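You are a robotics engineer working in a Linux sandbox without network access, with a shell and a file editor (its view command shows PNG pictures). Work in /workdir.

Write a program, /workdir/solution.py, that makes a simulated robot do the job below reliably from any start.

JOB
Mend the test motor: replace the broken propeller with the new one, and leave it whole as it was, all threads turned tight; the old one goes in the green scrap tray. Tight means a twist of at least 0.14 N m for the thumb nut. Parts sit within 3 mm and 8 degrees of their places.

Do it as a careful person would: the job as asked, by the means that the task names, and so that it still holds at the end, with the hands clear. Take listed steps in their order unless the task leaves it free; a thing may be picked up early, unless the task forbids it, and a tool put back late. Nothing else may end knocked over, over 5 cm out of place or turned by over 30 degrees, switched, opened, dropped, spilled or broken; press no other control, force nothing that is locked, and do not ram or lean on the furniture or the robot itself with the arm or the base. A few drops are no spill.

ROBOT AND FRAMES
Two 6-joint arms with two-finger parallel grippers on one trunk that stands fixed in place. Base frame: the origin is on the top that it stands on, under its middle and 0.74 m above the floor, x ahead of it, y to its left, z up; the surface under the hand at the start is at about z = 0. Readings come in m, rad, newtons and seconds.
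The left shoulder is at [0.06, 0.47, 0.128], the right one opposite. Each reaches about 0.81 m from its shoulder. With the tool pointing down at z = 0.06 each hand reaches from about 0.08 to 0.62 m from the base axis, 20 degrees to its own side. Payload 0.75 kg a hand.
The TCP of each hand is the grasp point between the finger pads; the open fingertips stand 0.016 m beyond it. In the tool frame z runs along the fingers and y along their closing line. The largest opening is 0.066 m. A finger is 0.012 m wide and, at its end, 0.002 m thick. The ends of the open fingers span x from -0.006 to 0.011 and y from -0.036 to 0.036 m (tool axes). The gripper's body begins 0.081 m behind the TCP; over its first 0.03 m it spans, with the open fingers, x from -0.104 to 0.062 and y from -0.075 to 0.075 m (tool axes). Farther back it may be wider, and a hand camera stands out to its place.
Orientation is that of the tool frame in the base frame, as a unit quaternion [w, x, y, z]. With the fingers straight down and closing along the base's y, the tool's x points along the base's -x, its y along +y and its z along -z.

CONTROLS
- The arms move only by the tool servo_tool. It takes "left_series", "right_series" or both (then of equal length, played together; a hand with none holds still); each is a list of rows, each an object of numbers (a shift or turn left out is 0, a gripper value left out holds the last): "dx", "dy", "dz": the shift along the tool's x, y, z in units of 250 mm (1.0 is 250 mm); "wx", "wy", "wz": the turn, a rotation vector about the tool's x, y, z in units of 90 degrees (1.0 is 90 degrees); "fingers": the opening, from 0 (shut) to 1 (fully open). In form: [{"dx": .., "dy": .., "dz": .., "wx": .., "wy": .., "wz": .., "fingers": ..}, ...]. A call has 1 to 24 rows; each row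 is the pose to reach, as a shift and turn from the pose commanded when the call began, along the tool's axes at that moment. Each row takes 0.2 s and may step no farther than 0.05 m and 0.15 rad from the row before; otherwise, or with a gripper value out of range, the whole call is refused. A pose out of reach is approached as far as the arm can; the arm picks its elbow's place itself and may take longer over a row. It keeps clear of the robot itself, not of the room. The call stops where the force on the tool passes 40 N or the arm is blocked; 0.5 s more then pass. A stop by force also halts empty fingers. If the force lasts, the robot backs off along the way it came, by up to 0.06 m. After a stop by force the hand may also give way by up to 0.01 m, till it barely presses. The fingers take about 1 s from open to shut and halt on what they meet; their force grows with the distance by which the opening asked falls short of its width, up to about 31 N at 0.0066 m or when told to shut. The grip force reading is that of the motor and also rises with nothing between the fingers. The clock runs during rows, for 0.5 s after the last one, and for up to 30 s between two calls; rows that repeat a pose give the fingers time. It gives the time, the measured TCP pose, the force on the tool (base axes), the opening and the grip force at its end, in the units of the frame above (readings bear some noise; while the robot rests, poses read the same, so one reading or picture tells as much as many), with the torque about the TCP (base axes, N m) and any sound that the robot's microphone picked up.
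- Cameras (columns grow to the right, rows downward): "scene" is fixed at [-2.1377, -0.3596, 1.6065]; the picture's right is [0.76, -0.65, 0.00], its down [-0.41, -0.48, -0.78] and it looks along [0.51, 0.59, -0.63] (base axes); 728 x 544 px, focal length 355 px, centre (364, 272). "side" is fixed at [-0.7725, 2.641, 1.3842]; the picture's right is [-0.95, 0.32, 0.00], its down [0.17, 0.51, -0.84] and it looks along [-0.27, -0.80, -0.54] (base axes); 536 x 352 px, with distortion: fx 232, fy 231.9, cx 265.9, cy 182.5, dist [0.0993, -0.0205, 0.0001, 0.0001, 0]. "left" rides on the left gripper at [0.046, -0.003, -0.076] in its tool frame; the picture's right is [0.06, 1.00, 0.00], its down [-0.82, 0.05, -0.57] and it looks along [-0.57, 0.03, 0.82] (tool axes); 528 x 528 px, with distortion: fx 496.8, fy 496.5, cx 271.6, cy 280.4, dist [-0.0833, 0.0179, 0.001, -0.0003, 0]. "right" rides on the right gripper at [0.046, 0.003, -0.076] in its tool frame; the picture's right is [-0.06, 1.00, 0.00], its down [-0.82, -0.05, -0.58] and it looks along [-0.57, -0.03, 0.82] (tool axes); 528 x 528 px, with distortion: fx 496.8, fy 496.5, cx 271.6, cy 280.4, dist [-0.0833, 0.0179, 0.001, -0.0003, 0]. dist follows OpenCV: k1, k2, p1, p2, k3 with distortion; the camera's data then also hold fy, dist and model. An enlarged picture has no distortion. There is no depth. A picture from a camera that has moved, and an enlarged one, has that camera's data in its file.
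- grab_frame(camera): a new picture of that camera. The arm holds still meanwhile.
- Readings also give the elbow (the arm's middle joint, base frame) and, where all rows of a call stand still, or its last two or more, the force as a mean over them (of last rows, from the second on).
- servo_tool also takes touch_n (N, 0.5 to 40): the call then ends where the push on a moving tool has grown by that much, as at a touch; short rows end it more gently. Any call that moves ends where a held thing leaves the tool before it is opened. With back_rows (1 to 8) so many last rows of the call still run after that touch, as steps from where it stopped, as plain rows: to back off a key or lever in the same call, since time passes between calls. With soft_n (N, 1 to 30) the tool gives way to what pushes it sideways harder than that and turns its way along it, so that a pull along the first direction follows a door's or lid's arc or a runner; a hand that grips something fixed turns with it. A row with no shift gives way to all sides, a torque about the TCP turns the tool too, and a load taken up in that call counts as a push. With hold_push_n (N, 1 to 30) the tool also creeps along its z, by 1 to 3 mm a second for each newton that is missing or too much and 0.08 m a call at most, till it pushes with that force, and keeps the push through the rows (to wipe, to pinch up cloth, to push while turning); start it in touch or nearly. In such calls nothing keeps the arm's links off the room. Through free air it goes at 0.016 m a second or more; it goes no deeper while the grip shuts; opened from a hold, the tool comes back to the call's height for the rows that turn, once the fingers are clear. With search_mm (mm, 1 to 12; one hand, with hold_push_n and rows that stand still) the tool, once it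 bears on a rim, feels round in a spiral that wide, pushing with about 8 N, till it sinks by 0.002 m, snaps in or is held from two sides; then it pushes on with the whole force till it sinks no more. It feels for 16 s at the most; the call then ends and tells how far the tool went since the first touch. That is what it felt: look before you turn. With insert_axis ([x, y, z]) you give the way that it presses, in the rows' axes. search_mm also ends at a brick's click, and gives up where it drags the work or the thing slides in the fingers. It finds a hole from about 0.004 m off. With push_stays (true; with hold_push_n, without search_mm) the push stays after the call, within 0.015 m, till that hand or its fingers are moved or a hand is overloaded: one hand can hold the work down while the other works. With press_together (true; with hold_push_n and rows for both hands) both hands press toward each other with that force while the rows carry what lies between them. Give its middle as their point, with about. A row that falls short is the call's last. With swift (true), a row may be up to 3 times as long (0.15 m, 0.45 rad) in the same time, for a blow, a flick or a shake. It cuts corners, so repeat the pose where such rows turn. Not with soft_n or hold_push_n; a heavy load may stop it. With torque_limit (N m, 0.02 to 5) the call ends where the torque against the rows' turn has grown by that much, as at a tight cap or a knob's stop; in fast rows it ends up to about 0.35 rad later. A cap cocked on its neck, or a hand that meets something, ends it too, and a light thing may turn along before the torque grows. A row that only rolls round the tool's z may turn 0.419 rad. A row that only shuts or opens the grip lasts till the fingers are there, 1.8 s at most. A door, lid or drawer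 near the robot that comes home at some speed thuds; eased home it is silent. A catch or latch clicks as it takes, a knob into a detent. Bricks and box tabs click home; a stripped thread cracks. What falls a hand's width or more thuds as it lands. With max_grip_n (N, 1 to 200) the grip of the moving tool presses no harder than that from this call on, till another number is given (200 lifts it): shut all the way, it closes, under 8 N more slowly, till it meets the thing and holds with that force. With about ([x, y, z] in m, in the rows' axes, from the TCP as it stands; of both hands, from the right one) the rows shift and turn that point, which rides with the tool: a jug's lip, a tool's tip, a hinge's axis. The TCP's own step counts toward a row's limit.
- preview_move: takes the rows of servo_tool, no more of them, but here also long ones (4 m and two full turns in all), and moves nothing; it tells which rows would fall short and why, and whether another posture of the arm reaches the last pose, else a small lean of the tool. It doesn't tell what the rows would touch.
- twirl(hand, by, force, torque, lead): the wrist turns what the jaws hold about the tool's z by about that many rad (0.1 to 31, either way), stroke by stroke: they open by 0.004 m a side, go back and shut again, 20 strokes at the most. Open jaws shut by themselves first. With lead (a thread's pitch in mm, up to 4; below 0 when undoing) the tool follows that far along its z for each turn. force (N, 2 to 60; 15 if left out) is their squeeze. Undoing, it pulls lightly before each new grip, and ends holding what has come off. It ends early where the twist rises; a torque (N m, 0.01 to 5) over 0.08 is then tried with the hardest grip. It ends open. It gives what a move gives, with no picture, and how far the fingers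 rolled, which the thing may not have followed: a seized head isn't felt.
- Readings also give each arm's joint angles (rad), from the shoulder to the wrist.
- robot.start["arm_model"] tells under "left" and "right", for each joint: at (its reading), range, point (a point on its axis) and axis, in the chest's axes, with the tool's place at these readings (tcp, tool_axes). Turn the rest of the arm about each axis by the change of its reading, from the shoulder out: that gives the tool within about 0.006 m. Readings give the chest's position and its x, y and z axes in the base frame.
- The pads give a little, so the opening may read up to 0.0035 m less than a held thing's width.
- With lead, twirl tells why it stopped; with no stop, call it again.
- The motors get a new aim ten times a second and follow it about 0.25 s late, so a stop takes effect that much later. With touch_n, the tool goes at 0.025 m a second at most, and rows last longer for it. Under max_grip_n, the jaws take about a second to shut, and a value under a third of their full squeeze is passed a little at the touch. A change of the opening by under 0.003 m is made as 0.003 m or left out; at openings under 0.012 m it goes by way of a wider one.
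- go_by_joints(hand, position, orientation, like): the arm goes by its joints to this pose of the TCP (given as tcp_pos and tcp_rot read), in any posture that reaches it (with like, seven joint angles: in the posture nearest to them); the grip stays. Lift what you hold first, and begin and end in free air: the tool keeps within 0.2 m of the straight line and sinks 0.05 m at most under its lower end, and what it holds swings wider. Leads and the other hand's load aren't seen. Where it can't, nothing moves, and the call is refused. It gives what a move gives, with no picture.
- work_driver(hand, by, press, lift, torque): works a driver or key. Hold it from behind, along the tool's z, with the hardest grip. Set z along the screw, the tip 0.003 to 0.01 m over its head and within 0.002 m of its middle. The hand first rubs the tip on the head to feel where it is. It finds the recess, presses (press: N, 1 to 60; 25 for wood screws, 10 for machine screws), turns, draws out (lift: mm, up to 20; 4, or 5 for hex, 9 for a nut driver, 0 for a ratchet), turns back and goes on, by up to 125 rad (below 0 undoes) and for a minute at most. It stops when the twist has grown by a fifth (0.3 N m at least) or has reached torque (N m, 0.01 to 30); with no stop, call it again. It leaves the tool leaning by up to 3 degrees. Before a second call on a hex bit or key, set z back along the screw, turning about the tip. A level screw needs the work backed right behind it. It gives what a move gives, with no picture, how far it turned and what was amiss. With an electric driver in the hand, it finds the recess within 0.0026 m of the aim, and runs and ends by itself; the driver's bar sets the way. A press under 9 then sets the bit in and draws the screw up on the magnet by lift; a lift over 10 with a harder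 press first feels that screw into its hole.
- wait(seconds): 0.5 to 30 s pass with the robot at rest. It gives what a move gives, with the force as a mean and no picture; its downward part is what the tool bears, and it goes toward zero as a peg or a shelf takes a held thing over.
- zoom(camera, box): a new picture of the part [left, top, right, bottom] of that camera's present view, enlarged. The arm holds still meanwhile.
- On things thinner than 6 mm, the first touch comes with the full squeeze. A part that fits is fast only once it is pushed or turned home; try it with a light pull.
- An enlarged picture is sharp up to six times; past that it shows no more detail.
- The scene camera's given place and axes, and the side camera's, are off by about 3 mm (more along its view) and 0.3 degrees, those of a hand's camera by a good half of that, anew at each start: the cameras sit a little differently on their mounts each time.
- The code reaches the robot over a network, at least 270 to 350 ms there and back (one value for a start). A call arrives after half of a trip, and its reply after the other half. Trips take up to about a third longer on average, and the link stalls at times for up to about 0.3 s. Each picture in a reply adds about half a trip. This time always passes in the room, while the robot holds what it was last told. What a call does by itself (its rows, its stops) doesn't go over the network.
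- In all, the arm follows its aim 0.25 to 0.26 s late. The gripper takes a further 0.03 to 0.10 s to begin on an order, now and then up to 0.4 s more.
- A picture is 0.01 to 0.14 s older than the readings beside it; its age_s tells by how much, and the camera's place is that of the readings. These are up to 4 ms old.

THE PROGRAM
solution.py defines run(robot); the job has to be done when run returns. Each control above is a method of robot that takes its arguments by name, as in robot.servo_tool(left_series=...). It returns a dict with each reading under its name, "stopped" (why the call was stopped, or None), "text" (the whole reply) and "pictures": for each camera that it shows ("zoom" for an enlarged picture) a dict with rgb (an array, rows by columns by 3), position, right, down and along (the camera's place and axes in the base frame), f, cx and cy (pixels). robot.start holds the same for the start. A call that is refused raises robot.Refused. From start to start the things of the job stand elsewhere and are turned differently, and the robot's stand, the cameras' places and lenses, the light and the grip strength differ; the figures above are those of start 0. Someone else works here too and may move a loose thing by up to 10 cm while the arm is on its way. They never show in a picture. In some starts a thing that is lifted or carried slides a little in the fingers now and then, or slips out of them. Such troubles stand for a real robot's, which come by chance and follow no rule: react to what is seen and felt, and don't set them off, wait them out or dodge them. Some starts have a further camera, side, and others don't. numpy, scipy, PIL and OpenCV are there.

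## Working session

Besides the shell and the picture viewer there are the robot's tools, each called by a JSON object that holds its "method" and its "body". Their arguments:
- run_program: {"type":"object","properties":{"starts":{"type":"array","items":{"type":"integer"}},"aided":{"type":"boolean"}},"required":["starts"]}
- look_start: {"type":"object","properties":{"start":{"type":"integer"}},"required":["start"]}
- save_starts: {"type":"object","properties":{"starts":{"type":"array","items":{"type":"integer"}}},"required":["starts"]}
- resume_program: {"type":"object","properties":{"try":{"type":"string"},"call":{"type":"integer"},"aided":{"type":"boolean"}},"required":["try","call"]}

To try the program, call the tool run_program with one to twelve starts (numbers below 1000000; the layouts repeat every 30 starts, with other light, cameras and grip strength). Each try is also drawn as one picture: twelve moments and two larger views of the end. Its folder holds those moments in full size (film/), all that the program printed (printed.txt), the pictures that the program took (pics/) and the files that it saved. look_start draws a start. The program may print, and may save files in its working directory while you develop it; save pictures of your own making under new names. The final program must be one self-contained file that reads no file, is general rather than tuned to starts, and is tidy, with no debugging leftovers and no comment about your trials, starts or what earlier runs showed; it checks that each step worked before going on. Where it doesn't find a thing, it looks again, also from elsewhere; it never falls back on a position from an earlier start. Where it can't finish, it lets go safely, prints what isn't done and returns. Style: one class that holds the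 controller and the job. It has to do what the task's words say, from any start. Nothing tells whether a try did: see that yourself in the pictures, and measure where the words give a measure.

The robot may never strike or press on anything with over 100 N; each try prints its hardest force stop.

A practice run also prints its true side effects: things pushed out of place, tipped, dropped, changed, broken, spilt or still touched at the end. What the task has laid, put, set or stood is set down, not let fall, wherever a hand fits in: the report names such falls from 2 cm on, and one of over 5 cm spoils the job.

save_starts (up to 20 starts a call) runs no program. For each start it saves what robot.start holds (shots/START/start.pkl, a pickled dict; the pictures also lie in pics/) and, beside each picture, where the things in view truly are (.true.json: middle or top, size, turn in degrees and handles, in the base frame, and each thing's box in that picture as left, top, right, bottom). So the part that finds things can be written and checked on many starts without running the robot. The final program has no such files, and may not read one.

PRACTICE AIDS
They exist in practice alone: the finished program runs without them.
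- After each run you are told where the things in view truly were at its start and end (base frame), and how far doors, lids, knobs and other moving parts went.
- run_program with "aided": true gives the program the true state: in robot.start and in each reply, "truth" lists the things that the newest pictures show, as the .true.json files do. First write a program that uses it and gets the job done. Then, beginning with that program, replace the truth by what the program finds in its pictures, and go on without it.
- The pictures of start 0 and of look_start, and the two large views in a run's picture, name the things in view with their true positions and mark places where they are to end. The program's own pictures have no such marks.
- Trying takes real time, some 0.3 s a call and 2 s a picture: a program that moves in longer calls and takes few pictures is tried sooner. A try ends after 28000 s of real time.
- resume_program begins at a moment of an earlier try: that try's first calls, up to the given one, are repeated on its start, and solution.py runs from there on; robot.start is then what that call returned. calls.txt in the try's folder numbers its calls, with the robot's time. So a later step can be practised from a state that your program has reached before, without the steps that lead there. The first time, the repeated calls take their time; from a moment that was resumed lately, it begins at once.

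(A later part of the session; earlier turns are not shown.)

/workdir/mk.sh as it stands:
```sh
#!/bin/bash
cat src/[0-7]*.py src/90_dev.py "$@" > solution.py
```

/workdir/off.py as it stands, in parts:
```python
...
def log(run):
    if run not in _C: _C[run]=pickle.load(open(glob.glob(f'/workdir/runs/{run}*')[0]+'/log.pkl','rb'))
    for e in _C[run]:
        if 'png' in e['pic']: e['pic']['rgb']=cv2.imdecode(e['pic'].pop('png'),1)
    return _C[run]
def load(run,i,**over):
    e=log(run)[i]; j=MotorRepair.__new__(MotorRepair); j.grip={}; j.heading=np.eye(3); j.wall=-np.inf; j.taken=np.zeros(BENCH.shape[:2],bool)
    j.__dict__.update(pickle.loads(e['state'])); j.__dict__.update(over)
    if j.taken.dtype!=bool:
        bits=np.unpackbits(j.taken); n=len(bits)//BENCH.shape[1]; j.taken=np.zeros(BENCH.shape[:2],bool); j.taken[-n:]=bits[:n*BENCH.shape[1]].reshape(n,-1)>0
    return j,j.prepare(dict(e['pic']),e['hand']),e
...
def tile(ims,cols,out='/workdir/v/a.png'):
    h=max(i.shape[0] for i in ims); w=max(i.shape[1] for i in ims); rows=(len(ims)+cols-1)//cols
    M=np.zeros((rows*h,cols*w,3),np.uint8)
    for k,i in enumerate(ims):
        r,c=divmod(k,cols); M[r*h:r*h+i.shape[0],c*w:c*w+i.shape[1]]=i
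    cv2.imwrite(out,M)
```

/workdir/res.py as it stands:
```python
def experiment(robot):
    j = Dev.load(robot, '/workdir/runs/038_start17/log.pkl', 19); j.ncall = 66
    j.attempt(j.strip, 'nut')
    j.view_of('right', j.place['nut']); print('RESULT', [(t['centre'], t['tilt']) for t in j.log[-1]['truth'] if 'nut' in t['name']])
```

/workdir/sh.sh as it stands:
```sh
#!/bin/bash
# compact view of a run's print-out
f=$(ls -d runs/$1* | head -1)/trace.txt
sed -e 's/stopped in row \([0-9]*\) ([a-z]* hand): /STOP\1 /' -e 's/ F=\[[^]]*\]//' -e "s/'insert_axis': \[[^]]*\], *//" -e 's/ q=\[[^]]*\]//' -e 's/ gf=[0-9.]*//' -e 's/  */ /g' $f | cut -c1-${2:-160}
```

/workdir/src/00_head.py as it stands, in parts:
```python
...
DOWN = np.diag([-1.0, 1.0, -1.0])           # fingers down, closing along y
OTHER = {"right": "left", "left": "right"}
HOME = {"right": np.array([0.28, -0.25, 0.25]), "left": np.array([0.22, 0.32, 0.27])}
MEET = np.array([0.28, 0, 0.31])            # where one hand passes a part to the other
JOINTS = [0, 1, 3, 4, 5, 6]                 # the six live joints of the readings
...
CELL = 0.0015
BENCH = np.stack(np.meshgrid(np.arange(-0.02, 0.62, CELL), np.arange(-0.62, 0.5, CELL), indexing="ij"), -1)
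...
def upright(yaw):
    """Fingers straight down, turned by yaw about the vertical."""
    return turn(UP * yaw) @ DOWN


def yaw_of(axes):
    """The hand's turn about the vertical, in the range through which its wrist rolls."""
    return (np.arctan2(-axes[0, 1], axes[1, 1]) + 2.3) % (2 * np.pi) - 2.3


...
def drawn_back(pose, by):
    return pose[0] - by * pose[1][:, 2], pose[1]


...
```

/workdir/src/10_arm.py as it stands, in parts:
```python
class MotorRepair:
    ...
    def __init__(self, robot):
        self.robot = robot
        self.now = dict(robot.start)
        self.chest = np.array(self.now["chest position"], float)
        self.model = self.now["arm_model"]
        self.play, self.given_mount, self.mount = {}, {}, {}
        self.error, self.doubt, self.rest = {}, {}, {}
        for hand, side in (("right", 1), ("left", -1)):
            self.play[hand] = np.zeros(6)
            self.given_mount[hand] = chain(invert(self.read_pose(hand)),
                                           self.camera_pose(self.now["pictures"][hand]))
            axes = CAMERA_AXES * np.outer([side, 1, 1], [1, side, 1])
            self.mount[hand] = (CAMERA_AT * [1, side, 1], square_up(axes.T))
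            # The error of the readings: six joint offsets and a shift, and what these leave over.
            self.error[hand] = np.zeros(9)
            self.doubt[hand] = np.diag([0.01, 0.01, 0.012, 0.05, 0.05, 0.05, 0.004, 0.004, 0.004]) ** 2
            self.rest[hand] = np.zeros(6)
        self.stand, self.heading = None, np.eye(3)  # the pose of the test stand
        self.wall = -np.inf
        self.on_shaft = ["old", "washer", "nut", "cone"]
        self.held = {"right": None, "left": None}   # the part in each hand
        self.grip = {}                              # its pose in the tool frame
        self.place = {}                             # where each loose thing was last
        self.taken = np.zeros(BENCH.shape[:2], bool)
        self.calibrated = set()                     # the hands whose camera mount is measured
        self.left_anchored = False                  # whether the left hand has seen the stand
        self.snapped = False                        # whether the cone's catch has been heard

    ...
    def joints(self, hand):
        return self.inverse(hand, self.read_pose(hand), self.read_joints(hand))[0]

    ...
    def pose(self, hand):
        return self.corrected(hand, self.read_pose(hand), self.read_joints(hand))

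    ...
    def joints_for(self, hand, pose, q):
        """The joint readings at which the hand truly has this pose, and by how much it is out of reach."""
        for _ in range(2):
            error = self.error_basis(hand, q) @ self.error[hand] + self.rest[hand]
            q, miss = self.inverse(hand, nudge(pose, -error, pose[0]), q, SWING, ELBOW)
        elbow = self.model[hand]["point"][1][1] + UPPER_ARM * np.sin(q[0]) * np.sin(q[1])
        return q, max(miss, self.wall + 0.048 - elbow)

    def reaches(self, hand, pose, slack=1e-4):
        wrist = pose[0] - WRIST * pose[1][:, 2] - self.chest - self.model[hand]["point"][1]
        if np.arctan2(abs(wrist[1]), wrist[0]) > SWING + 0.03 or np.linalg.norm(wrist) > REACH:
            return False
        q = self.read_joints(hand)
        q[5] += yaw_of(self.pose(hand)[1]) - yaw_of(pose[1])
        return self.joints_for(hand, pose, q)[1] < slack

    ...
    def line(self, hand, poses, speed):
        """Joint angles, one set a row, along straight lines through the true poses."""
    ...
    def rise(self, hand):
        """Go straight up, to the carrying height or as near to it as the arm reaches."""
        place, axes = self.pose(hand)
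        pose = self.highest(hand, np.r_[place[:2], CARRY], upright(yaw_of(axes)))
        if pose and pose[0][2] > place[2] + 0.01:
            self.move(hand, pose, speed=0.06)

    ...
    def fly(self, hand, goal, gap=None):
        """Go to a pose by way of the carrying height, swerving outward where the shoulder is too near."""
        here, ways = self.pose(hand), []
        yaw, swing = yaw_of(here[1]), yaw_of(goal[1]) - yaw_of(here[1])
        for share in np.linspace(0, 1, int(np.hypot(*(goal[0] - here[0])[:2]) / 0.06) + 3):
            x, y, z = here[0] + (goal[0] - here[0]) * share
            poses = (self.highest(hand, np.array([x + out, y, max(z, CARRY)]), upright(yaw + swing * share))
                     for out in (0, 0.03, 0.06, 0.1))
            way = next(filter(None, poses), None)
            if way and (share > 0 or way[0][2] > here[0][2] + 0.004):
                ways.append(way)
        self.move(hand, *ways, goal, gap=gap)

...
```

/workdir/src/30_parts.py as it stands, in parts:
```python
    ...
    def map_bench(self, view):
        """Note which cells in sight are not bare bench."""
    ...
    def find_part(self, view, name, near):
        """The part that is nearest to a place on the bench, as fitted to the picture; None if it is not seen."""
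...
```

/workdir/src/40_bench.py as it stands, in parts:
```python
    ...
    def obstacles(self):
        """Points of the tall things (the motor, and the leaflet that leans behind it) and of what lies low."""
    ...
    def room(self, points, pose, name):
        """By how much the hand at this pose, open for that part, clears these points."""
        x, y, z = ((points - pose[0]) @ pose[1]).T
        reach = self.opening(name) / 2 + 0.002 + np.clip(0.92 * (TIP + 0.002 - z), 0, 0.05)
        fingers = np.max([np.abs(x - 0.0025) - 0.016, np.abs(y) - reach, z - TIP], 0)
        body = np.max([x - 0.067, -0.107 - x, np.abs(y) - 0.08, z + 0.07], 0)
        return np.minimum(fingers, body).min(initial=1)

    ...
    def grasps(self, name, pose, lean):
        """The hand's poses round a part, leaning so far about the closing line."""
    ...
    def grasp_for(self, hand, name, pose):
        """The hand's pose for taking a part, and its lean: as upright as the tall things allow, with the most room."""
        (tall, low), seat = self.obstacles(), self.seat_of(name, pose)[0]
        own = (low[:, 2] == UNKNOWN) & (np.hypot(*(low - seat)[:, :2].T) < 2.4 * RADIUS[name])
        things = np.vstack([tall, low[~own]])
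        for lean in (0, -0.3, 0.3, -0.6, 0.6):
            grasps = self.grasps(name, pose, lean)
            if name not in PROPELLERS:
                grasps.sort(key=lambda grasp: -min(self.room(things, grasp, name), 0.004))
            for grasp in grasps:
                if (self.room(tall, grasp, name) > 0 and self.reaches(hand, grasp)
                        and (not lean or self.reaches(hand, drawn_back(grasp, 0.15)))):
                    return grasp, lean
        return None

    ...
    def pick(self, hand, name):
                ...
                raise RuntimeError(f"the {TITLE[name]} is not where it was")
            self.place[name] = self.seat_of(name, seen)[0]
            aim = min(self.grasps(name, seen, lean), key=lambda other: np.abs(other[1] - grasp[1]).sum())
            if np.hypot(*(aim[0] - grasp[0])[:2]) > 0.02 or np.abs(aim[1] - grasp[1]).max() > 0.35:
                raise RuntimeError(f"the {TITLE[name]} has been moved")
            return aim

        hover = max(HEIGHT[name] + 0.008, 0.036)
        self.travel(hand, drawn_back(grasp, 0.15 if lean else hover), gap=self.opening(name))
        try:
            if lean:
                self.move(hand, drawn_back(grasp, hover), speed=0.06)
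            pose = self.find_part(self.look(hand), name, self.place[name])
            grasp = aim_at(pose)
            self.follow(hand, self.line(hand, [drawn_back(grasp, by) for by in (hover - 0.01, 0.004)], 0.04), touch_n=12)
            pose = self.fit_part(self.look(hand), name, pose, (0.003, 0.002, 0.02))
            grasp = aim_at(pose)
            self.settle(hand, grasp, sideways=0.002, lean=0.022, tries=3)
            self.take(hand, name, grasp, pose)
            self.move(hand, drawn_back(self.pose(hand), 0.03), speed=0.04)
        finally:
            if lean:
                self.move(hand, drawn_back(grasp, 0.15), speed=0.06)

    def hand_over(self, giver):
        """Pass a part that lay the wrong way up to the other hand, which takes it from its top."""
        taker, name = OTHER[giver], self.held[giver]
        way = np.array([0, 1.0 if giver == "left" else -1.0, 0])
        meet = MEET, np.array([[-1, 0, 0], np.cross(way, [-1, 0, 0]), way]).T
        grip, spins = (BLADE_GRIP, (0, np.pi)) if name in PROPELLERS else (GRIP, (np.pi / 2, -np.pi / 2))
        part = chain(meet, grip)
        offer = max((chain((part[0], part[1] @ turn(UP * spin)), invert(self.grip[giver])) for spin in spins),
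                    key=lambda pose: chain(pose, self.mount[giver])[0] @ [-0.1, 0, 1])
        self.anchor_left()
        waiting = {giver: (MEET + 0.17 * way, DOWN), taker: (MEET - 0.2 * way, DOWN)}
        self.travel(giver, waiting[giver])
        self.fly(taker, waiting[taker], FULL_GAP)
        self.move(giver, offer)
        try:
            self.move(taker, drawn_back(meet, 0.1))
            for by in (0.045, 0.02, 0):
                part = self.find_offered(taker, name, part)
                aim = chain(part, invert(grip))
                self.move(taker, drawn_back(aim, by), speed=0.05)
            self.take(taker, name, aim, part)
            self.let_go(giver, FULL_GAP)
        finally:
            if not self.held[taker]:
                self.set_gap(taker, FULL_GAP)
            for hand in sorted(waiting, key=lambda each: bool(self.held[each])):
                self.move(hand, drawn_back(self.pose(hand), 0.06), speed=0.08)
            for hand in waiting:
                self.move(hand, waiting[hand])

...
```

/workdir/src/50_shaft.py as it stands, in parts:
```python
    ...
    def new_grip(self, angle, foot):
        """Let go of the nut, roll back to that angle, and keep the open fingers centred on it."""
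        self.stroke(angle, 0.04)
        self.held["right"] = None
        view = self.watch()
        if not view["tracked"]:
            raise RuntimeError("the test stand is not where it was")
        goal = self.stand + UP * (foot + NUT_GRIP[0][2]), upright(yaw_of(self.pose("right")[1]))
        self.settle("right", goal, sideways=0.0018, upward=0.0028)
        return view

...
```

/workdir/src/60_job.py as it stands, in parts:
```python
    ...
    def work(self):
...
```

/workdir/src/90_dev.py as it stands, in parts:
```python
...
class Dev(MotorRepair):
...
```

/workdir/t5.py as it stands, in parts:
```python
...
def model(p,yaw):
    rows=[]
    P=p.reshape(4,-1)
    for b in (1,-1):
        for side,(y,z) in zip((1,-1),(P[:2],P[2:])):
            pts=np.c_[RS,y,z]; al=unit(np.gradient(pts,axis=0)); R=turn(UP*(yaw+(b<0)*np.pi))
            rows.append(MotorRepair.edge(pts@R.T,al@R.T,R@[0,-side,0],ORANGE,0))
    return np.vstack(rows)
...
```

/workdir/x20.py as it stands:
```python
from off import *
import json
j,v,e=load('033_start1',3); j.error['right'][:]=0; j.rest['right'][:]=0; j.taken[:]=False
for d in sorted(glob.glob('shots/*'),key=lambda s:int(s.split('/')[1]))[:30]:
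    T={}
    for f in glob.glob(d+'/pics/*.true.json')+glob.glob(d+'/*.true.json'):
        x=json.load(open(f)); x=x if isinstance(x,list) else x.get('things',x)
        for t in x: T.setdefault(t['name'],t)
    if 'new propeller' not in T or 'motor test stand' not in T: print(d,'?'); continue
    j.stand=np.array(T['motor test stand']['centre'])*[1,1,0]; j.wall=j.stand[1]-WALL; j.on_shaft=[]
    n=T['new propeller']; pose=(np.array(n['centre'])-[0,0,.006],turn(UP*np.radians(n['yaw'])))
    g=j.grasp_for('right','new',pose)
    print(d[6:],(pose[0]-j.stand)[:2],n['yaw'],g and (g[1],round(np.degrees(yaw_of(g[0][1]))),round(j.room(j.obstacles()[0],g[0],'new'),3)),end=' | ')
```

```bash
cd /workdir; ./sh.sh 039_start17 170 | head -40; python3 - <<'EOF'
from off import *
j,v,e=load('039_start17',0)
print(j.chest,[np.round(p,3) for p in j.model['left']['point']][:2], j.error['left'], j.pose('left')[0], j.joints('left'))
EOF
```

```text
#67 [151] servo r4 p=[-50.2 1. 197.3] r=[-0.3 0.3 -0.2] Tz=0.04 gap=66.0 j7=1.044 
#68 look 0
 track 113 116 [ 1.72 -2.39 1.39 0.16 0.83 0.03]
 fit_part nut 0 41
 fit_part nut 0 48
 fit_part nut 3 48
 fit_part nut 3 48
 fit_part nut 6 65
 fit_part nut 7 67
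 ON SHAFT nut None
#69 [155] servo r11 p=[-192.5 -20.1 204.3] r=[ 0.1 10.4 -0.1] Tz=-0.08 gap=66.0 j7=1.236 
#70 look 1
 find_part nut 56 58 way 7 -40 44
#71 [160] servo r13 p=[-103.8 -219.1 247.3] r=[1. 0.7 0.2] Tz=-0.09 gap=66.0 j7=0.798 
#72 [163] servo l11 p=[-147.3 117.7 198.2] r=[ 0.5 0.2 -38.7] Tz=0.04 gap=66.0 j7=0.469 
#73 look 2
 mount left 70 [ 47.94 -1.44 -76.72]
 find_stand [ 0.39 -0.03 0. ] -4.999999999999999 5471.8984 102 119
#74 [168] servo l8 p=[-164.8 56.5 200.6] r=[ 0.1 0.1 -0.2] Tz=-0.05 gap=66.0 j7=1.124 
#75 look 3
 find_part nut 82 83 way 7 -38 71
Trouble: the left hand cannot reach [0.24 0.05 0.22].
#76 [171] servo l2 p=[-165.5 57.4 217.6] r=[0.2 0.1 0.2] Tz=-0.08 gap=66.0 j7=1.131 
#77 [174] servo l13 p=[-162.7 355.2 270.7] r=[-0.8 -0.4 0.2] Tz=0.06 gap=66.0 j7=0.648 
#78 [178] servo r11 p=[-47.6 2.7 195.9] r=[-0.8 0.1 0.1] Tz=0.02 gap=66.0 j7=1.047 
#79 look 4
 track 115 118 [-0.14 -0.18 -0.61 0.05 -0.01 0.02]
 fit_part nut 0 42
 fit_part nut 0 46
 fit_part nut 6 48
 fit_part nut 6 48
 fit_part nut 9 62
 fit_part nut 7 66
 ON SHAFT nut None
#80 [181] servo r10 p=[-174.3 51.1 196.8] r=[-0.4 -0.2 0.1] Tz=0.01 gap=66.0 j7=1.314 
#81 look 5
 find_part nut 83 83 way 7 -40 73
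#82 [187] servo r14 p=[-102.3 -221. 253. ] r=[ 1.1 0.1 -0.1] Tz=-0.06 gap=66.0 j7=0.799 
#83 [191] servo l15 p=[-171.6 49.9 199.8] r=[ 0.1 -0.1 -0.2] Tz=-0.05 gap=66.0 j7=1.143 
#84 look 6
[0.   0.   0.13] [array([ 0.06,  0.47, -0.05]), array([0.06, 0.47, 0.  ])] [0. 0. 0. 0. 0. 0. 0. 0. 0.] [0.22 0.32 0.27] [ 0.74 -0.47  1.88  0.    1.72  0.75]
```

```bash
cd /workdir; cat > x23.py <<'EOF'
from off import *
j,v,e=load('039_start17',3)
pose=j.find_part(v,'nut',j.place['nut'])
tall,low=j.obstacles()
for hand in ('right','left'):
  for lean in (0,-.3,.3,-.6,.6):
    for g in j.grasps('nut',pose,lean):
        print(hand,lean,round(np.degrees(yaw_of(g[1]))),'room',round(j.room(tall,g,'nut'),3),j.reaches(hand,g),j.reaches(hand,drawn_back(g,.15)),j.reaches(hand,drawn_back(g,.1)))
g,lean=j.grasp_for('left','nut',pose)
def mv(hand,*ways,gap=None):
    for w in ways: print(w[0]*1000, np.degrees(yaw_of(w[1])), j.joints_for(hand,w,j.joints(hand)))
    j.line(hand,ways,.14)
j.move=mv; j.fly('left',drawn_back(g,.15))
EOF
python3 x23.py 2>&1 | tail -32
```

```text
right -0.3 141 room -0.028 True True True
right -0.3 -39 room -0.014 True False True
right 0.3 141 room 0.012 True False True
right 0.3 -39 room -0.061 True True True
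right -0.6 141 room -0.065 True True True
right -0.6 -39 room 0.008 False False False
right 0.6 141 room 0.027 False False False
right 0.6 -39 room -0.077 True True True
left 0 141 room -0.006 True True True
left 0 -39 room -0.031 True True True
left -0.3 141 room -0.028 True False False
left -0.3 -39 room -0.014 True True True
left 0.3 141 room 0.012 True True True
left 0.3 -39 room -0.061 True False False
left -0.6 141 room -0.065 False False False
left -0.6 -39 room 0.008 True False True
left 0.6 141 room 0.027 True False True
left 0.6 -39 room -0.077 False False False
[218.04  24.16 220.  ] -0.1923231030431659 (array([ 1.21,  0.48,  0.92, -0.02,  1.77,  1.12]), np.float64(1.455591671600878e-07))
[230.61  37.   220.  ] 70.15413902172544 (array([ 1.17,  0.44,  0.98, -0.02,  1.74,  2.32]), np.float64(1.4276520693585216e-07))
[243.17  49.83 220.  ] 140.5006011464941 (array([1.06, 0.34, 1.15, 0.14, 1.6 , 3.02]), np.float64(0.027507312733842902))
[243.17  49.83 158.68] 140.5006011464941 (array([1.05, 0.15, 1.69, 0.22, 0.95, 3.02]), np.float64(0.024231163444839974))
Traceback (most recent call last):
  File "/workdir/x23.py", line 13, in <module>
    j.move=mv; j.fly('left',drawn_back(g,.15))
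               ~~~~~^^^^^^^^^^^^^^^^^^^^^^^^^^
  File "sol", line 359, in fly
  File "/workdir/x23.py", line 12, in mv
    j.line(hand,ways,.14)
    ~~~~~~^^^^^^^^^^^^^^^
  File "sol", line 307, in line
RuntimeError: the left hand cannot reach [0.24 0.05 0.22]
```

```bash
cd /workdir; grep -n "yaw_of\|0\.15\b" src/[0-7]*.py | cut -c1-170; cat > /tmp/ed.py <<'EOF'
import sys; sys.path.insert(0,'/workdir'); from sub import sub
sub('00_head.py','''def yaw_of(axes):
    """The hand's turn about the vertical, in the range through which its wrist rolls."""
    return (np.arctan2(-axes[0, 1], axes[1, 1]) + 2.3) % (2 * np.pi) - 2.3
''','''def yaw_of(hand, axes):
    """The hand's turn about the vertical, in the range through which its wrist rolls."""
    return SIDE[hand] * ((SIDE[hand] * np.arctan2(-axes[0, 1], axes[1, 1]) + 2.3) % (2 * np.pi) - 2.3)
''')
sub('00_head.py','''OTHER = {"right": "left", "left": "right"}
''','''OTHER = {"right": "left", "left": "right"}
SIDE = {"right": 1, "left": -1}             # the left arm is the mirror image of the right one
''')
sub('10_arm.py','''for hand, side in (("right", 1), ("left", -1)):''','''for hand, side in SIDE.items():''')
sub('10_arm.py','''q[5] += yaw_of(self.pose(hand)[1]) - yaw_of(pose[1])''','''q[5] += SIDE[hand] * (yaw_of(hand, self.pose(hand)[1]) - yaw_of(hand, pose[1]))''')
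sub('10_arm.py','''upright(yaw_of(axes))''','''upright(yaw_of(hand, axes))''')
sub('10_arm.py','''yaw, swing = yaw_of(here[1]), yaw_of(goal[1]) - yaw_of(here[1])''','''yaw, swing = yaw_of(hand, here[1]), yaw_of(hand, goal[1]) - yaw_of(hand, here[1])''')
sub('50_shaft.py','''yaw_of(self.pose("right")[1])''','''yaw_of("right", self.pose("right")[1])''')
sub('40_bench.py','''                if (self.room(tall, grasp, name) > 0 and self.reaches(hand, grasp)
                        and (not lean or self.reaches(hand, drawn_back(grasp, 0.15)))):
''','''                way = [grasp, drawn_back(grasp, 0.1 * bool(lean))]
                if all(self.room(tall, each, name) > 0 and self.reaches(hand, each) for each in way):
''')
sub('40_bench.py','drawn_back(grasp, 0.15 if lean else hover)','drawn_back(grasp, 0.1 if lean else hover)')
sub('40_bench.py','drawn_back(grasp, 0.15), speed=0.06)','drawn_back(grasp, 0.1), speed=0.06)')
sub('40_bench.py','''way = np.array([0, 1.0 if giver == "left" else -1.0, 0])''','''way = np.array([0.0, SIDE[taker], 0])''')
EOF
python3 /tmp/ed.py; ./mk.sh res.py; grep -n "yaw_of" x20.py
```

```text
src/00_head.py:109:def yaw_of(axes):
src/10_arm.py:114:        q[5] += yaw_of(self.pose(hand)[1]) - yaw_of(pose[1])
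src/10_arm.py:135:            share = np.clip(np.abs(goal - q) / (0.15 * PLAY) - 0.4, 0, 1)
src/10_arm.py:182:        pose = self.highest(hand, np.r_[place[:2], CARRY], upright(yaw_of(axes)))
src/10_arm.py:198:        yaw, swing = yaw_of(here[1]), yaw_of(goal[1]) - yaw_of(here[1])
src/20_see.py:159:            share = np.linspace(*[(0.15, 0.85, 8), (0.08, 0.8, 14), (0.08, 0.6, 14)][k % 3])[:, None]
src/40_bench.py:63:                 for back, lean in ((0.07, 0), (0.03, 0.2), (-0.01, 0.4), (-0.04, 0.55), (0.11, 0), (0.15, 0))]
src/40_bench.py:117:                        and (not lean or self.reaches(hand, drawn_back(grasp, 0.15)))):
src/40_bench.py:156:        self.travel(hand, drawn_back(grasp, 0.15 if lean else hover), gap=self.opening(name))
src/40_bench.py:170:                self.move(hand, drawn_back(grasp, 0.15), speed=0.06)
src/50_shaft.py:52:        fits = [self.rate_part(view, "cone", guess, (0.005, 0.005, 0.15)) for guess in guesses]
src/50_shaft.py:111:        goal = self.stand + UP * (foot + NUT_GRIP[0][2]), upright(yaw_of(self.pose("right")[1]))
src/60_job.py:16:        for offset in ([-0.15, 0.12, 0.2], [-0.12, 0.15, 0.2], [-0.09, 0.17, 0.2], [-0.17, 0.09, 0.18]):
13:    print(d[6:],(pose[0]-j.stand)[:2],n['yaw'],g and (g[1],round(np.degrees(yaw_of(g[0][1]))),round(j.room(j.obstacles()[0],g[0],'new'),3)),end=' | ')
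```

{"method": "resume_program", "body": {"try": "038_start17", "call": 66, "aided": true}}

```text
start 17: the program ran to its end; ended at 228 s after 40 calls; force stops 0; side effects: none; picture: runs/040_start17/film.png
truly, at the start (base frame, m): drive plate middle [0.39, -0.04, 0.111], turned -90.0 degrees; new propeller middle [0.373, -0.297, 0.03], turned -9.0 degrees; spinner cone middle [0.39, -0.04, 0.154], turned -90.0 degrees; broken propeller middle [0.39, -0.033, 0.119], turned -90.0 degrees; scrap top [0.35, 0.19, 0.004], turned -90.0 degrees; green scrap tray middle [0.35, 0.19, 0.018], turned -90.0 degrees; motor test stand middle [0.39, -0.04, 0.079], turned -90.0 degrees; peg block middle [0.373, -0.297, 0.016], turned -9.0 degrees; leaflet middle [0.614, -0.123, 0.133], turned -87.0 degrees; receiver pack middle [0.32, 0.36, 0.015], turned -86.0 degrees; radio receiver middle [0.44, 0.36, 0.01], turned -93.0 degrees
truly, at the end (base frame, m): drive plate middle [0.391, -0.041, 0.111], turned -92.0 degrees; new propeller middle [0.373, -0.297, 0.03], turned -9.0 degrees; thumb nut middle [0.176, -0.088, 0.006], turned 88.0 degrees; spinner cone middle [0.239, -0.064, 0.026], turned -90.0 degrees; broken propeller middle [0.392, -0.035, 0.119], turned -92.0 degrees; scrap top [0.35, 0.19, 0.004], turned -90.0 degrees; receiver pack middle [0.32, 0.36, 0.015], turned -86.0 degrees; clamp bar middle [0.26, 0.49, 0.022], turned -90.0 degrees; motor test stand middle [0.391, -0.041, 0.079], turned -92.0 degrees; green scrap tray middle [0.35, 0.19, 0.018], turned -90.0 degrees; radio receiver middle [0.44, 0.36, 0.01], turned -93.0 degrees; peg block middle [0.373, -0.297, 0.016], turned -9.0 degrees; small parts board middle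 [0.26, 0.573, 0.012], turned -90.0 degrees; radio bay middle [0.42, 0.57, 0.041], turned -90.0 degrees
RESULT [([0.176, -0.088, 0.006], 0)]
```

```bash
cd /workdir; cat > drop.py <<'EOF'
def experiment(robot):
    j = Dev(robot); rs = np.random.RandomState(int(abs(robot.start['right_tcp_pos'][1]) * 1e4) + 1)
    plan = {(n, phase): rs.randint(1, 3) for n in ('cone', 'nut', 'washer', 'old', 'new') for phase in (0, 1) if rs.rand() < 0.45}
    plan['new', 1] = 1
    def sab(n, h):
        key = (n, int(h == 'left' if n == 'old' else 'old' not in j.on_shaft))
        if plan.get(key):
            plan[key] -= 1
            return plan[key] == 0
    j.sabotage = sab
    j.work()
EOF
./mk.sh drop.py
```

```text
(no output)
```

{"method": "run_program", "body": {"starts": [18,19,20,21,22,23], "aided": true}}

```text
start 18: the program ran to its end; ended at 327 s after 156 calls; force stops 0; side effects: ms broken is still touched; picture: runs/041_start18/film.png
truly, at the start (base frame, m): drive plate middle [0.39, -0.04, 0.111], turned -90.0 degrees; new propeller middle [0.318, -0.227, 0.03], turned 23.0 degrees; spinner cone middle [0.39, -0.04, 0.154], turned -90.0 degrees; broken propeller middle [0.39, -0.033, 0.119], turned -90.0 degrees; scrap top [0.35, 0.19, 0.004], turned -90.0 degrees; peg block middle [0.318, -0.227, 0.016], turned 23.0 degrees; green scrap tray middle [0.35, 0.19, 0.018], turned -90.0 degrees; motor test stand middle [0.39, -0.04, 0.079], turned -90.0 degrees; receiver pack middle [0.32, 0.36, 0.015], turned -86.0 degrees; radio receiver middle [0.44, 0.36, 0.01], turned -93.0 degrees; leaflet middle [0.627, -0.001, 0.133], turned -91.0 degrees
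truly, at the end (base frame, m): drive plate middle [0.39, -0.04, 0.111], turned -91.0 degrees; new propeller middle [0.318, -0.227, 0.03], turned 23.0 degrees; thumb nut middle [0.241, -0.057, 0.006], turned 139.0 degrees; spinner cone middle [0.194, -0.071, 0.026], turned -84.0 degrees; broken propeller middle [0.389, -0.033, 0.203], turned -92.0 degrees; scrap top [0.35, 0.19, 0.004], turned -90.0 degrees; motor test stand middle [0.39, -0.04, 0.079], turned -90.0 degrees; leaflet middle [0.627, -0.001, 0.133], turned -91.0 degrees; receiver pack middle [0.32, 0.36, 0.015], turned -86.0 degrees; peg block middle [0.318, -0.227, 0.016], turned 23.0 degrees; clamp bar middle [0.26, 0.49, 0.022], turned -90.0 degrees; green scrap tray middle [0.35, 0.19, 0.018], turned -90.0 degrees; radio receiver middle [0.44, 0.36, 0.01], turned -93.0 degrees; small parts board middle [0.26, 0.572, 0.012], turned -90.0 degrees; radio bay middle [0.42, 0.57, 0.041], turned -90.0 degrees
DROP nut [-152.46  -13.47  220.36] True
Trouble: the right hand was stopped on its way (injected slip).
Trouble: there is no room for the broken propeller.
Trouble: there is no room for the broken propeller.
Trouble: there is no room for the broken propeller.
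Trouble: there is no room for the broken propeller.
Trouble: there is no room for the broken propeller.
Not done: taking off the broken propeller, scrapping the broken propeller, fitting the new propeller, fitting the washer, fitting the thumb nut, fitting the spinner cone.
The hands are not clear: there is no room for the broken propeller.

start 19: the program ran to its end; ended at 477 s after 211 calls; force stops 0; side effects: ms broken was dropped, not set down; picture: runs/041_start19/film.png
truly, at the start (base frame, m): drive plate middle [0.39, -0.04, 0.111], turned -90.0 degrees; new propeller middle [0.249, -0.211, 0.03], turned -26.0 degrees; spinner cone middle [0.39, -0.04, 0.154], turned -90.0 degrees; broken propeller middle [0.39, -0.033, 0.119], turned -90.0 degrees; scrap top [0.35, 0.19, 0.004], turned -90.0 degrees; motor test stand middle [0.39, -0.04, 0.079], turned -90.0 degrees; peg block middle [0.249, -0.211, 0.016], turned -26.0 degrees; green scrap tray middle [0.35, 0.19, 0.018], turned -90.0 degrees; leaflet middle [0.583, -0.105, 0.133], turned -89.0 degrees; receiver pack middle [0.32, 0.36, 0.015], turned -86.0 degrees; radio receiver middle [0.44, 0.36, 0.01], turned -93.0 degrees
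truly, at the end (base frame, m): drive plate middle [0.39, -0.041, 0.111], turned -91.0 degrees; new propeller middle [0.249, -0.211, 0.03], turned -26.0 degrees; prop washer middle [0.24, -0.013, 0.004], turned 90.0 degrees; spinner cone middle [0.211, -0.07, 0.026], turned -110.0 degrees; broken propeller middle [0.288, -0.034, 0.006], turned -66.0 degrees; scrap top [0.35, 0.19, 0.004], turned -90.0 degrees; peg block middle [0.249, -0.211, 0.016], turned -26.0 degrees; receiver pack middle [0.32, 0.36, 0.015], turned -86.0 degrees; clamp bar middle [0.26, 0.49, 0.022], turned -90.0 degrees; green scrap tray middle [0.35, 0.19, 0.018], turned -90.0 degrees; motor test stand middle [0.391, -0.041, 0.079], turned -91.0 degrees; radio receiver middle [0.44, 0.36, 0.01], turned -93.0 degrees; small parts board middle [0.26, 0.572, 0.012], turned -90.0 degrees; leaflet middle [0.583, -0.105, 0.133], turned -89.0 degrees; radio bay middle [0.42, 0.57, 0.041], turned -90.0 degrees
DROP nut [-144.82  -15.33  221.73] True
Trouble: the right hand was stopped on its way (injected slip).
Trouble: the left hand was stopped on its way (stopped in row 5 (left hand): the held thing left the tool; the commanded pose is now the measured one).
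DROP old [-92.14  28.72 217.58] False
Trouble: the right hand was stopped on its way (injected slip).
Trouble: the broken propeller is not where it was.
Trouble: the broken propeller is not where it was.
Trouble: the broken propeller is not where it was.
Trouble: the broken propeller is not where it was.
Not done: taking off the broken propeller, scrapping the broken propeller, fitting the new propeller, fitting the washer, fitting the thumb nut, fitting the spinner cone.

start 20: the program ran to its end; ended at 572 s after 269 calls; force stops 0; side effects: none; picture: runs/041_start20/film.png
truly, at the start (base frame, m): drive plate middle [0.39, -0.04, 0.111], turned -90.0 degrees; new propeller middle [0.375, -0.203, 0.03], turned 15.0 degrees; spinner cone middle [0.39, -0.04, 0.154], turned -90.0 degrees; broken propeller middle [0.39, -0.033, 0.119], turned -90.0 degrees; scrap top [0.35, 0.19, 0.004], turned -90.0 degrees; peg block middle [0.375, -0.203, 0.016], turned 15.0 degrees; green scrap tray middle [0.35, 0.19, 0.018], turned -90.0 degrees; motor test stand middle [0.39, -0.04, 0.079], turned -90.0 degrees; receiver pack middle [0.32, 0.36, 0.015], turned -86.0 degrees; leaflet middle [0.621, 0.013, 0.133], turned -93.0 degrees; radio receiver middle [0.44, 0.36, 0.01], turned -93.0 degrees
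truly, at the end (base frame, m): 
DROP nut [-134.17  -15.33  220.65] True
Trouble: the right hand was stopped on its way (injected slip).
DROP washer [  0.5   -3.05 170.27] False
Trouble: the washer did not come off.
DROP new [-46.94 -23.04 221.9 ] True
Trouble: the right hand was stopped on its way (injected slip).
Trouble: the fingers missed the new propeller.
Trouble: the fingers missed the new propeller.
Trouble: the fingers missed the new propeller.
Trouble: the fingers missed the new propeller.
Not done: fitting the new propeller, fitting the washer, fitting the thumb nut, fitting the spinner cone.

start 21: the program ran to its end; ended at 125 s after 55 calls; force stops 0; side effects: none; picture: runs/041_start21/film.png
truly, at the start (base frame, m): drive plate middle [0.39, -0.04, 0.111], turned -90.0 degrees; new propeller middle [0.363, -0.236, 0.03], turned -28.0 degrees; spinner cone middle [0.39, -0.04, 0.154], turned -90.0 degrees; broken propeller middle [0.39, -0.033, 0.119], turned -90.0 degrees; scrap top [0.35, 0.19, 0.004], turned -90.0 degrees; motor test stand middle [0.39, -0.04, 0.079], turned -90.0 degrees; green scrap tray middle [0.35, 0.19, 0.018], turned -90.0 degrees; peg block middle [0.363, -0.236, 0.016], turned -28.0 degrees; receiver pack middle [0.32, 0.36, 0.015], turned -86.0 degrees; leaflet middle [0.608, -0.087, 0.133], turned -89.0 degrees; radio receiver middle [0.44, 0.36, 0.01], turned -93.0 degrees
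truly, at the end (base frame, m): drive plate middle [0.39, -0.04, 0.111], turned -90.0 degrees; new propeller middle [0.363, -0.236, 0.03], turned -28.0 degrees; prop washer middle [0.39, -0.04, 0.129], turned -90.0 degrees; thumb nut middle [0.39, -0.04, 0.138], turned -90.0 degrees; spinner cone middle [0.285, -0.069, 0.019], turned 14.0 degrees; broken propeller middle [0.39, -0.033, 0.119], turned -90.0 degrees; scrap top [0.35, 0.19, 0.004], turned -90.0 degrees; peg block middle [0.363, -0.236, 0.016], turned -28.0 degrees; receiver pack middle [0.32, 0.36, 0.015], turned -86.0 degrees; clamp bar middle [0.26, 0.49, 0.022], turned -90.0 degrees; green scrap tray middle [0.35, 0.19, 0.018], turned -90.0 degrees; motor test stand middle [0.39, -0.04, 0.079], turned -90.0 degrees; radio receiver middle [0.44, 0.36, 0.01], turned -93.0 degrees; small parts board middle [0.26, 0.573, 0.012], turned -90.0 degrees; leaflet middle [0.608, -0.087, 0.133], turned -89.0 degrees; radio bay middle [0.42, 0.57, 0.041], turned -90.0 degrees
DROP cone [-104.17  -15.68  216.66] True
Trouble: the right hand was stopped on its way (injected slip).
Trouble: no hand can get at the spinner cone.
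Trouble: no hand can get at the spinner cone.
Trouble: no hand can get at the spinner cone.
Trouble: no hand can get at the spinner cone.
Not done: taking off the spinner cone, taking off the thumb nut, taking off the washer, taking off the broken propeller, scrapping the broken propeller, fitting the new propeller, fitting the washer, fitting the thumb nut, fitting the spinner cone.

start 22: the program ran to its end; ended at 797 s after 381 calls; force stops 0; side effects: none; picture: runs/041_start22/film.png
truly, at the start (base frame, m): drive plate middle [0.39, -0.04, 0.111], turned -90.0 degrees; new propeller middle [0.372, -0.227, 0.03], turned -4.0 degrees; spinner cone middle [0.39, -0.04, 0.154], turned -90.0 degrees; broken propeller middle [0.39, -0.033, 0.119], turned -90.0 degrees; scrap top [0.35, 0.19, 0.004], turned -90.0 degrees; peg block middle [0.372, -0.227, 0.016], turned -4.0 degrees; motor test stand middle [0.39, -0.04, 0.079], turned -90.0 degrees; green scrap tray middle [0.35, 0.19, 0.018], turned -90.0 degrees; leaflet middle [0.613, 0.065, 0.133], turned -91.0 degrees; receiver pack middle [0.32, 0.36, 0.015], turned -86.0 degrees
truly, at the end (base frame, m): new propeller middle [0.322, -0.011, 0.011], turned 83.0 degrees; spinner cone middle [0.241, -0.067, 0.026], turned -89.0 degrees; broken propeller middle [0.343, 0.187, 0.01], turned 1.0 degrees; peg block middle [0.371, -0.227, 0.016], turned -4.0 degrees; receiver pack middle [0.32, 0.36, 0.015], turned -86.0 degrees; clamp bar middle [0.26, 0.49, 0.022], turned -90.0 degrees; green scrap tray middle [0.349, 0.188, 0.018], turned -89.0 degrees; motor test stand middle [0.391, -0.04, 0.079], turned -91.0 degrees; radio receiver middle [0.44, 0.36, 0.01], turned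 -93.0 degrees; small parts board middle [0.26, 0.573, 0.012], turned -90.0 degrees; radio bay middle [0.42, 0.57, 0.041], turned -90.0 degrees
Trouble: the broken propeller has been moved.
DROP old [-168.88  255.35  223.68] True
Trouble: the left hand was stopped on its way (injected slip).
Trouble: the broken propeller is not where it was.
DROP new [ -17.37 -184.85  195.14] True
Trouble: the right hand was stopped on its way (injected slip).
Trouble: the fingers missed the new propeller.
Trouble: the new propeller is nowhere to be seen.
Trouble: the new propeller is nowhere to be seen.
Trouble: the new propeller is nowhere to be seen.
Not done: fitting the new propeller, fitting the washer, fitting the thumb nut, fitting the spinner cone.

start 23: the program ran to its end; ended at 212 s after 100 calls; force stops 0; side effects: ms broken is still touched; picture: runs/041_start23/film.png
truly, at the start (base frame, m): drive plate middle [0.39, -0.04, 0.111], turned -90.0 degrees; new propeller middle [0.25, -0.231, 0.03], turned 5.0 degrees; spinner cone middle [0.39, -0.04, 0.154], turned -90.0 degrees; broken propeller middle [0.39, -0.033, 0.119], turned -90.0 degrees; scrap top [0.35, 0.19, 0.004], turned -90.0 degrees; peg block middle [0.25, -0.231, 0.016], turned 5.0 degrees; motor test stand middle [0.39, -0.04, 0.079], turned -90.0 degrees; green scrap tray middle [0.35, 0.19, 0.018], turned -90.0 degrees; leaflet middle [0.616, -0.099, 0.133], turned -89.0 degrees; receiver pack middle [0.32, 0.36, 0.015], turned -86.0 degrees; radio receiver middle [0.44, 0.36, 0.01], turned -93.0 degrees
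truly, at the end (base frame, m): drive plate middle [0.391, -0.041, 0.111], turned -91.0 degrees; new propeller middle [0.25, -0.231, 0.03], turned 5.0 degrees; prop washer middle [0.243, -0.008, 0.004], turned 89.0 degrees; spinner cone middle [0.242, -0.061, 0.026], turned -90.0 degrees; broken propeller middle [0.269, 0.066, 0.098], turned -2.0 degrees; scrap top [0.35, 0.19, 0.004], turned -90.0 degrees; motor test stand middle [0.391, -0.041, 0.079], turned -91.0 degrees; green scrap tray middle [0.35, 0.19, 0.018], turned -90.0 degrees; receiver pack middle [0.32, 0.36, 0.015], turned -86.0 degrees; clamp bar middle [0.26, 0.49, 0.022], turned -90.0 degrees; peg block middle [0.25, -0.231, 0.016], turned 5.0 degrees; radio receiver middle [0.44, 0.36, 0.01], turned -93.0 degrees; small parts board middle [0.26, 0.573, 0.012], turned -90.0 degrees; leaflet middle [0.616, -0.099, 0.133], turned -89.0 degrees; radio bay middle [0.42, 0.57, 0.041], turned -90.0 degrees
Trouble: there is no room for the broken propeller.
Trouble: there is no room for the broken propeller.
Trouble: there is no room for the broken propeller.
Trouble: there is no room for the broken propeller.
Trouble: there is no room for the broken propeller.
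Not done: taking off the broken propeller, scrapping the broken propeller, fitting the new propeller, fitting the washer, fitting the thumb nut, fitting the spinner cone.
The hands are not clear: there is no room for the broken propeller.
```

```bash
cd /workdir; cat > maps.py <<'EOF'
import sys
from off import *
ims=[]
for a in sys.argv[1:]:
    run,i=a.split(':'); j,v,e=load(run,int(i)); j.map_bench(v)
    im=np.full(j.taken.shape+(3,),230,np.uint8); im[j.taken>0]=90
    for t in e['truth'] or []:
        c=((np.array(t['centre'][:2])-BENCH[0,0])/CELL).astype(int); cv2.circle(im,(int(c[1]),int(c[0])),3,(0,0,255),-1)
    for n,p in j.place.items():
        c=((p[:2]-BENCH[0,0])/CELL).astype(int); cv2.putText(im,n,(int(c[1]),int(c[0])),0,0.4,(255,0,0),1)
    im=im[:, 130:680]; cv2.putText(im,a,(4,16),0,0.5,(0,120,0),1)
    ims+= [im, cv2.resize(v['rgb'][:,:,::-1],(im.shape[0],)*2)]
tile(ims,2 if len(ims)<7 else 4)
EOF
./sh.sh 041_start23 150 | tail -22 | head -14; ./sh.sh 041_start18 150 | tail -16 | head -8; python3 - <<'EOF'
from off import *
print(len(log('041_start23')),len(log('041_start18')))
EOF
python3 maps.py 041_start23:-1 041_start18:-1
```

```text
#92 [197] servo r2 p=[ -0.1 -3.2 133.1] r=[ 0.4 0. -89.8] Tz=0.08 gap=45.0 j7=2.459 
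#93 [198] servo r2 p=[ 0.1 -3.1 133.2] r=[ 0.6 0.1 -89.9] Tz=0.04 gap=45.0 j7=2.461 
#94 [199] servo r2 p=[ 0.5 -1.8 130.9] r=[ 0.9 0.4 -89.9] Tz=-0.07 gap=45.0 j7=2.461 
#95 [201] servo r2 {'max_grip_n': 200} p=[ -0.1 -2.5 131. ] r=[ 0.7 0.3 -89.8] Tz=-0.03 gap=22.0 j7=2.459 
#96 [204] servo r10 p=[ -0.4 -2.5 191.2] r=[ 1.3 0.6 -89.4] Tz=-0.05 gap=22.0 j7=2.454 
#97 [209] servo r17 p=[-154.4 106.7 137.7] r=[-0.3 -0.8 -0.1] Tz=-0.09 gap=22.0 j7=1.232 
#98 look 27
 fit_part old 67 68
 grip True old [ 3.75 -0.28 16.99] lean [ 0.78 -0.31] yaw -0.0
 TRUTH broken propeller [0.229, 0.07, 0.128] yaw -1.0 tilt 2 [0.119, 0.137]
#99 [212] servo r5 p=[-113. 105.9 109.2] r=[ 1.2 -0.5 -0.1] Tz=-0.07 gap=22.0 j7=1.164 
#100 look 28
 fit_part old 67 68
 grip True old [ 3.76 -0.28 16.99] lean [ 0.73 -0.3 ] yaw -0.0
#149 [314] servo r2 p=[ 1.3 -3.2 137.4] r=[ 0.5 0.1 -89.9] Tz=-0.09 gap=44.9 j7=2.496 
#150 look 38
 track 42 44 [-0.01 -0.62 0.18 0.09 -0.04 0.01]
#151 [316] servo r2 p=[ 1.2 -2.8 132.3] r=[ 0.7 0.4 -89.8] Tz=0.04 gap=44.9 j7=2.496 
#152 [318] servo r2 p=[ -0. -3.6 130.5] r=[ -0.1 0.5 -90. ] Tz=0.05 gap=44.9 j7=2.498 
#153 [319] servo r2 p=[ -0.4 -2.3 130.4] r=[ 0. 1. -89.9] Tz=0.05 gap=44.9 j7=2.498 
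#154 [321] servo r2 {'max_grip_n': 200} p=[ -0. -2.8 130. ] r=[ 0.1 0.8 -90.2] Tz=0.06 gap=22.1 j7=2.501 
#155 [324] servo r10 p=[ -0.4 -3.3 190.8] r=[ 0.6 0.9 -90.3] Tz=0.04 gap=22.1 j7=2.506 
29 39Traceback (most recent call last):
  File "/workdir/maps.py", line 8, in <module>
    c=((np.array(t['centre'][:2])-BENCH[0,0])/CELL).astype(int); cv2.circle(im,(int(c[1]),int(c[0])),3,(0,0,255),-1)
                 ~^^^^^^^^^^
KeyError: 'centre'
```

View /workdir/v/a.png

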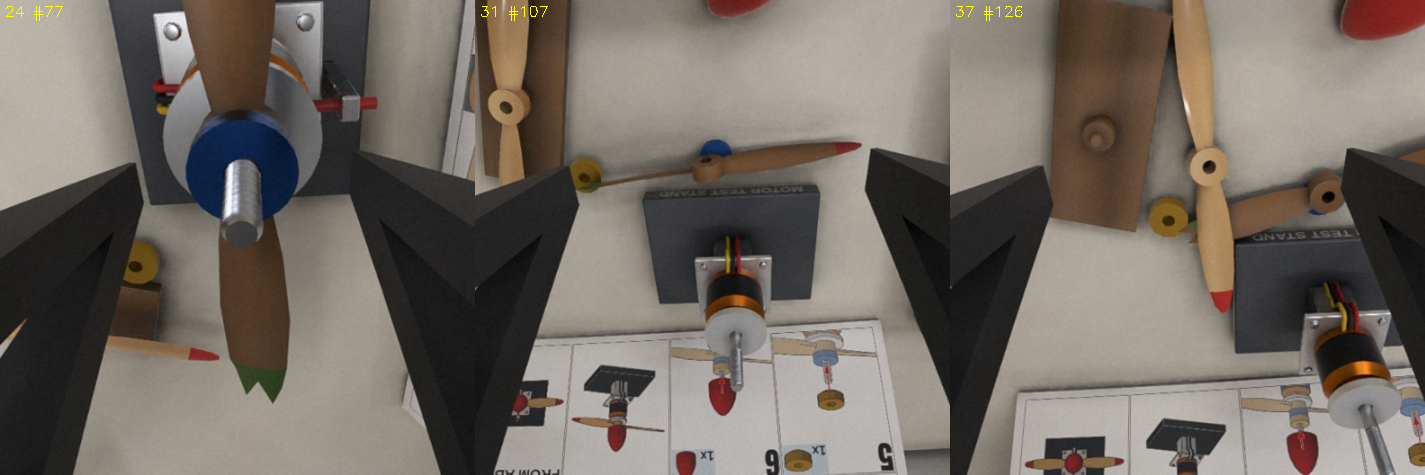

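```bash
cd /workdir; sed -i "s/for t in e\['truth'\] or \[\]:/for t in [t for t in e['truth'] or [] if 'centre' in t]:/" maps.py; python3 maps.py 041_start23:27 041_start23:28 041_start18:38
```

```text
(no output)
```

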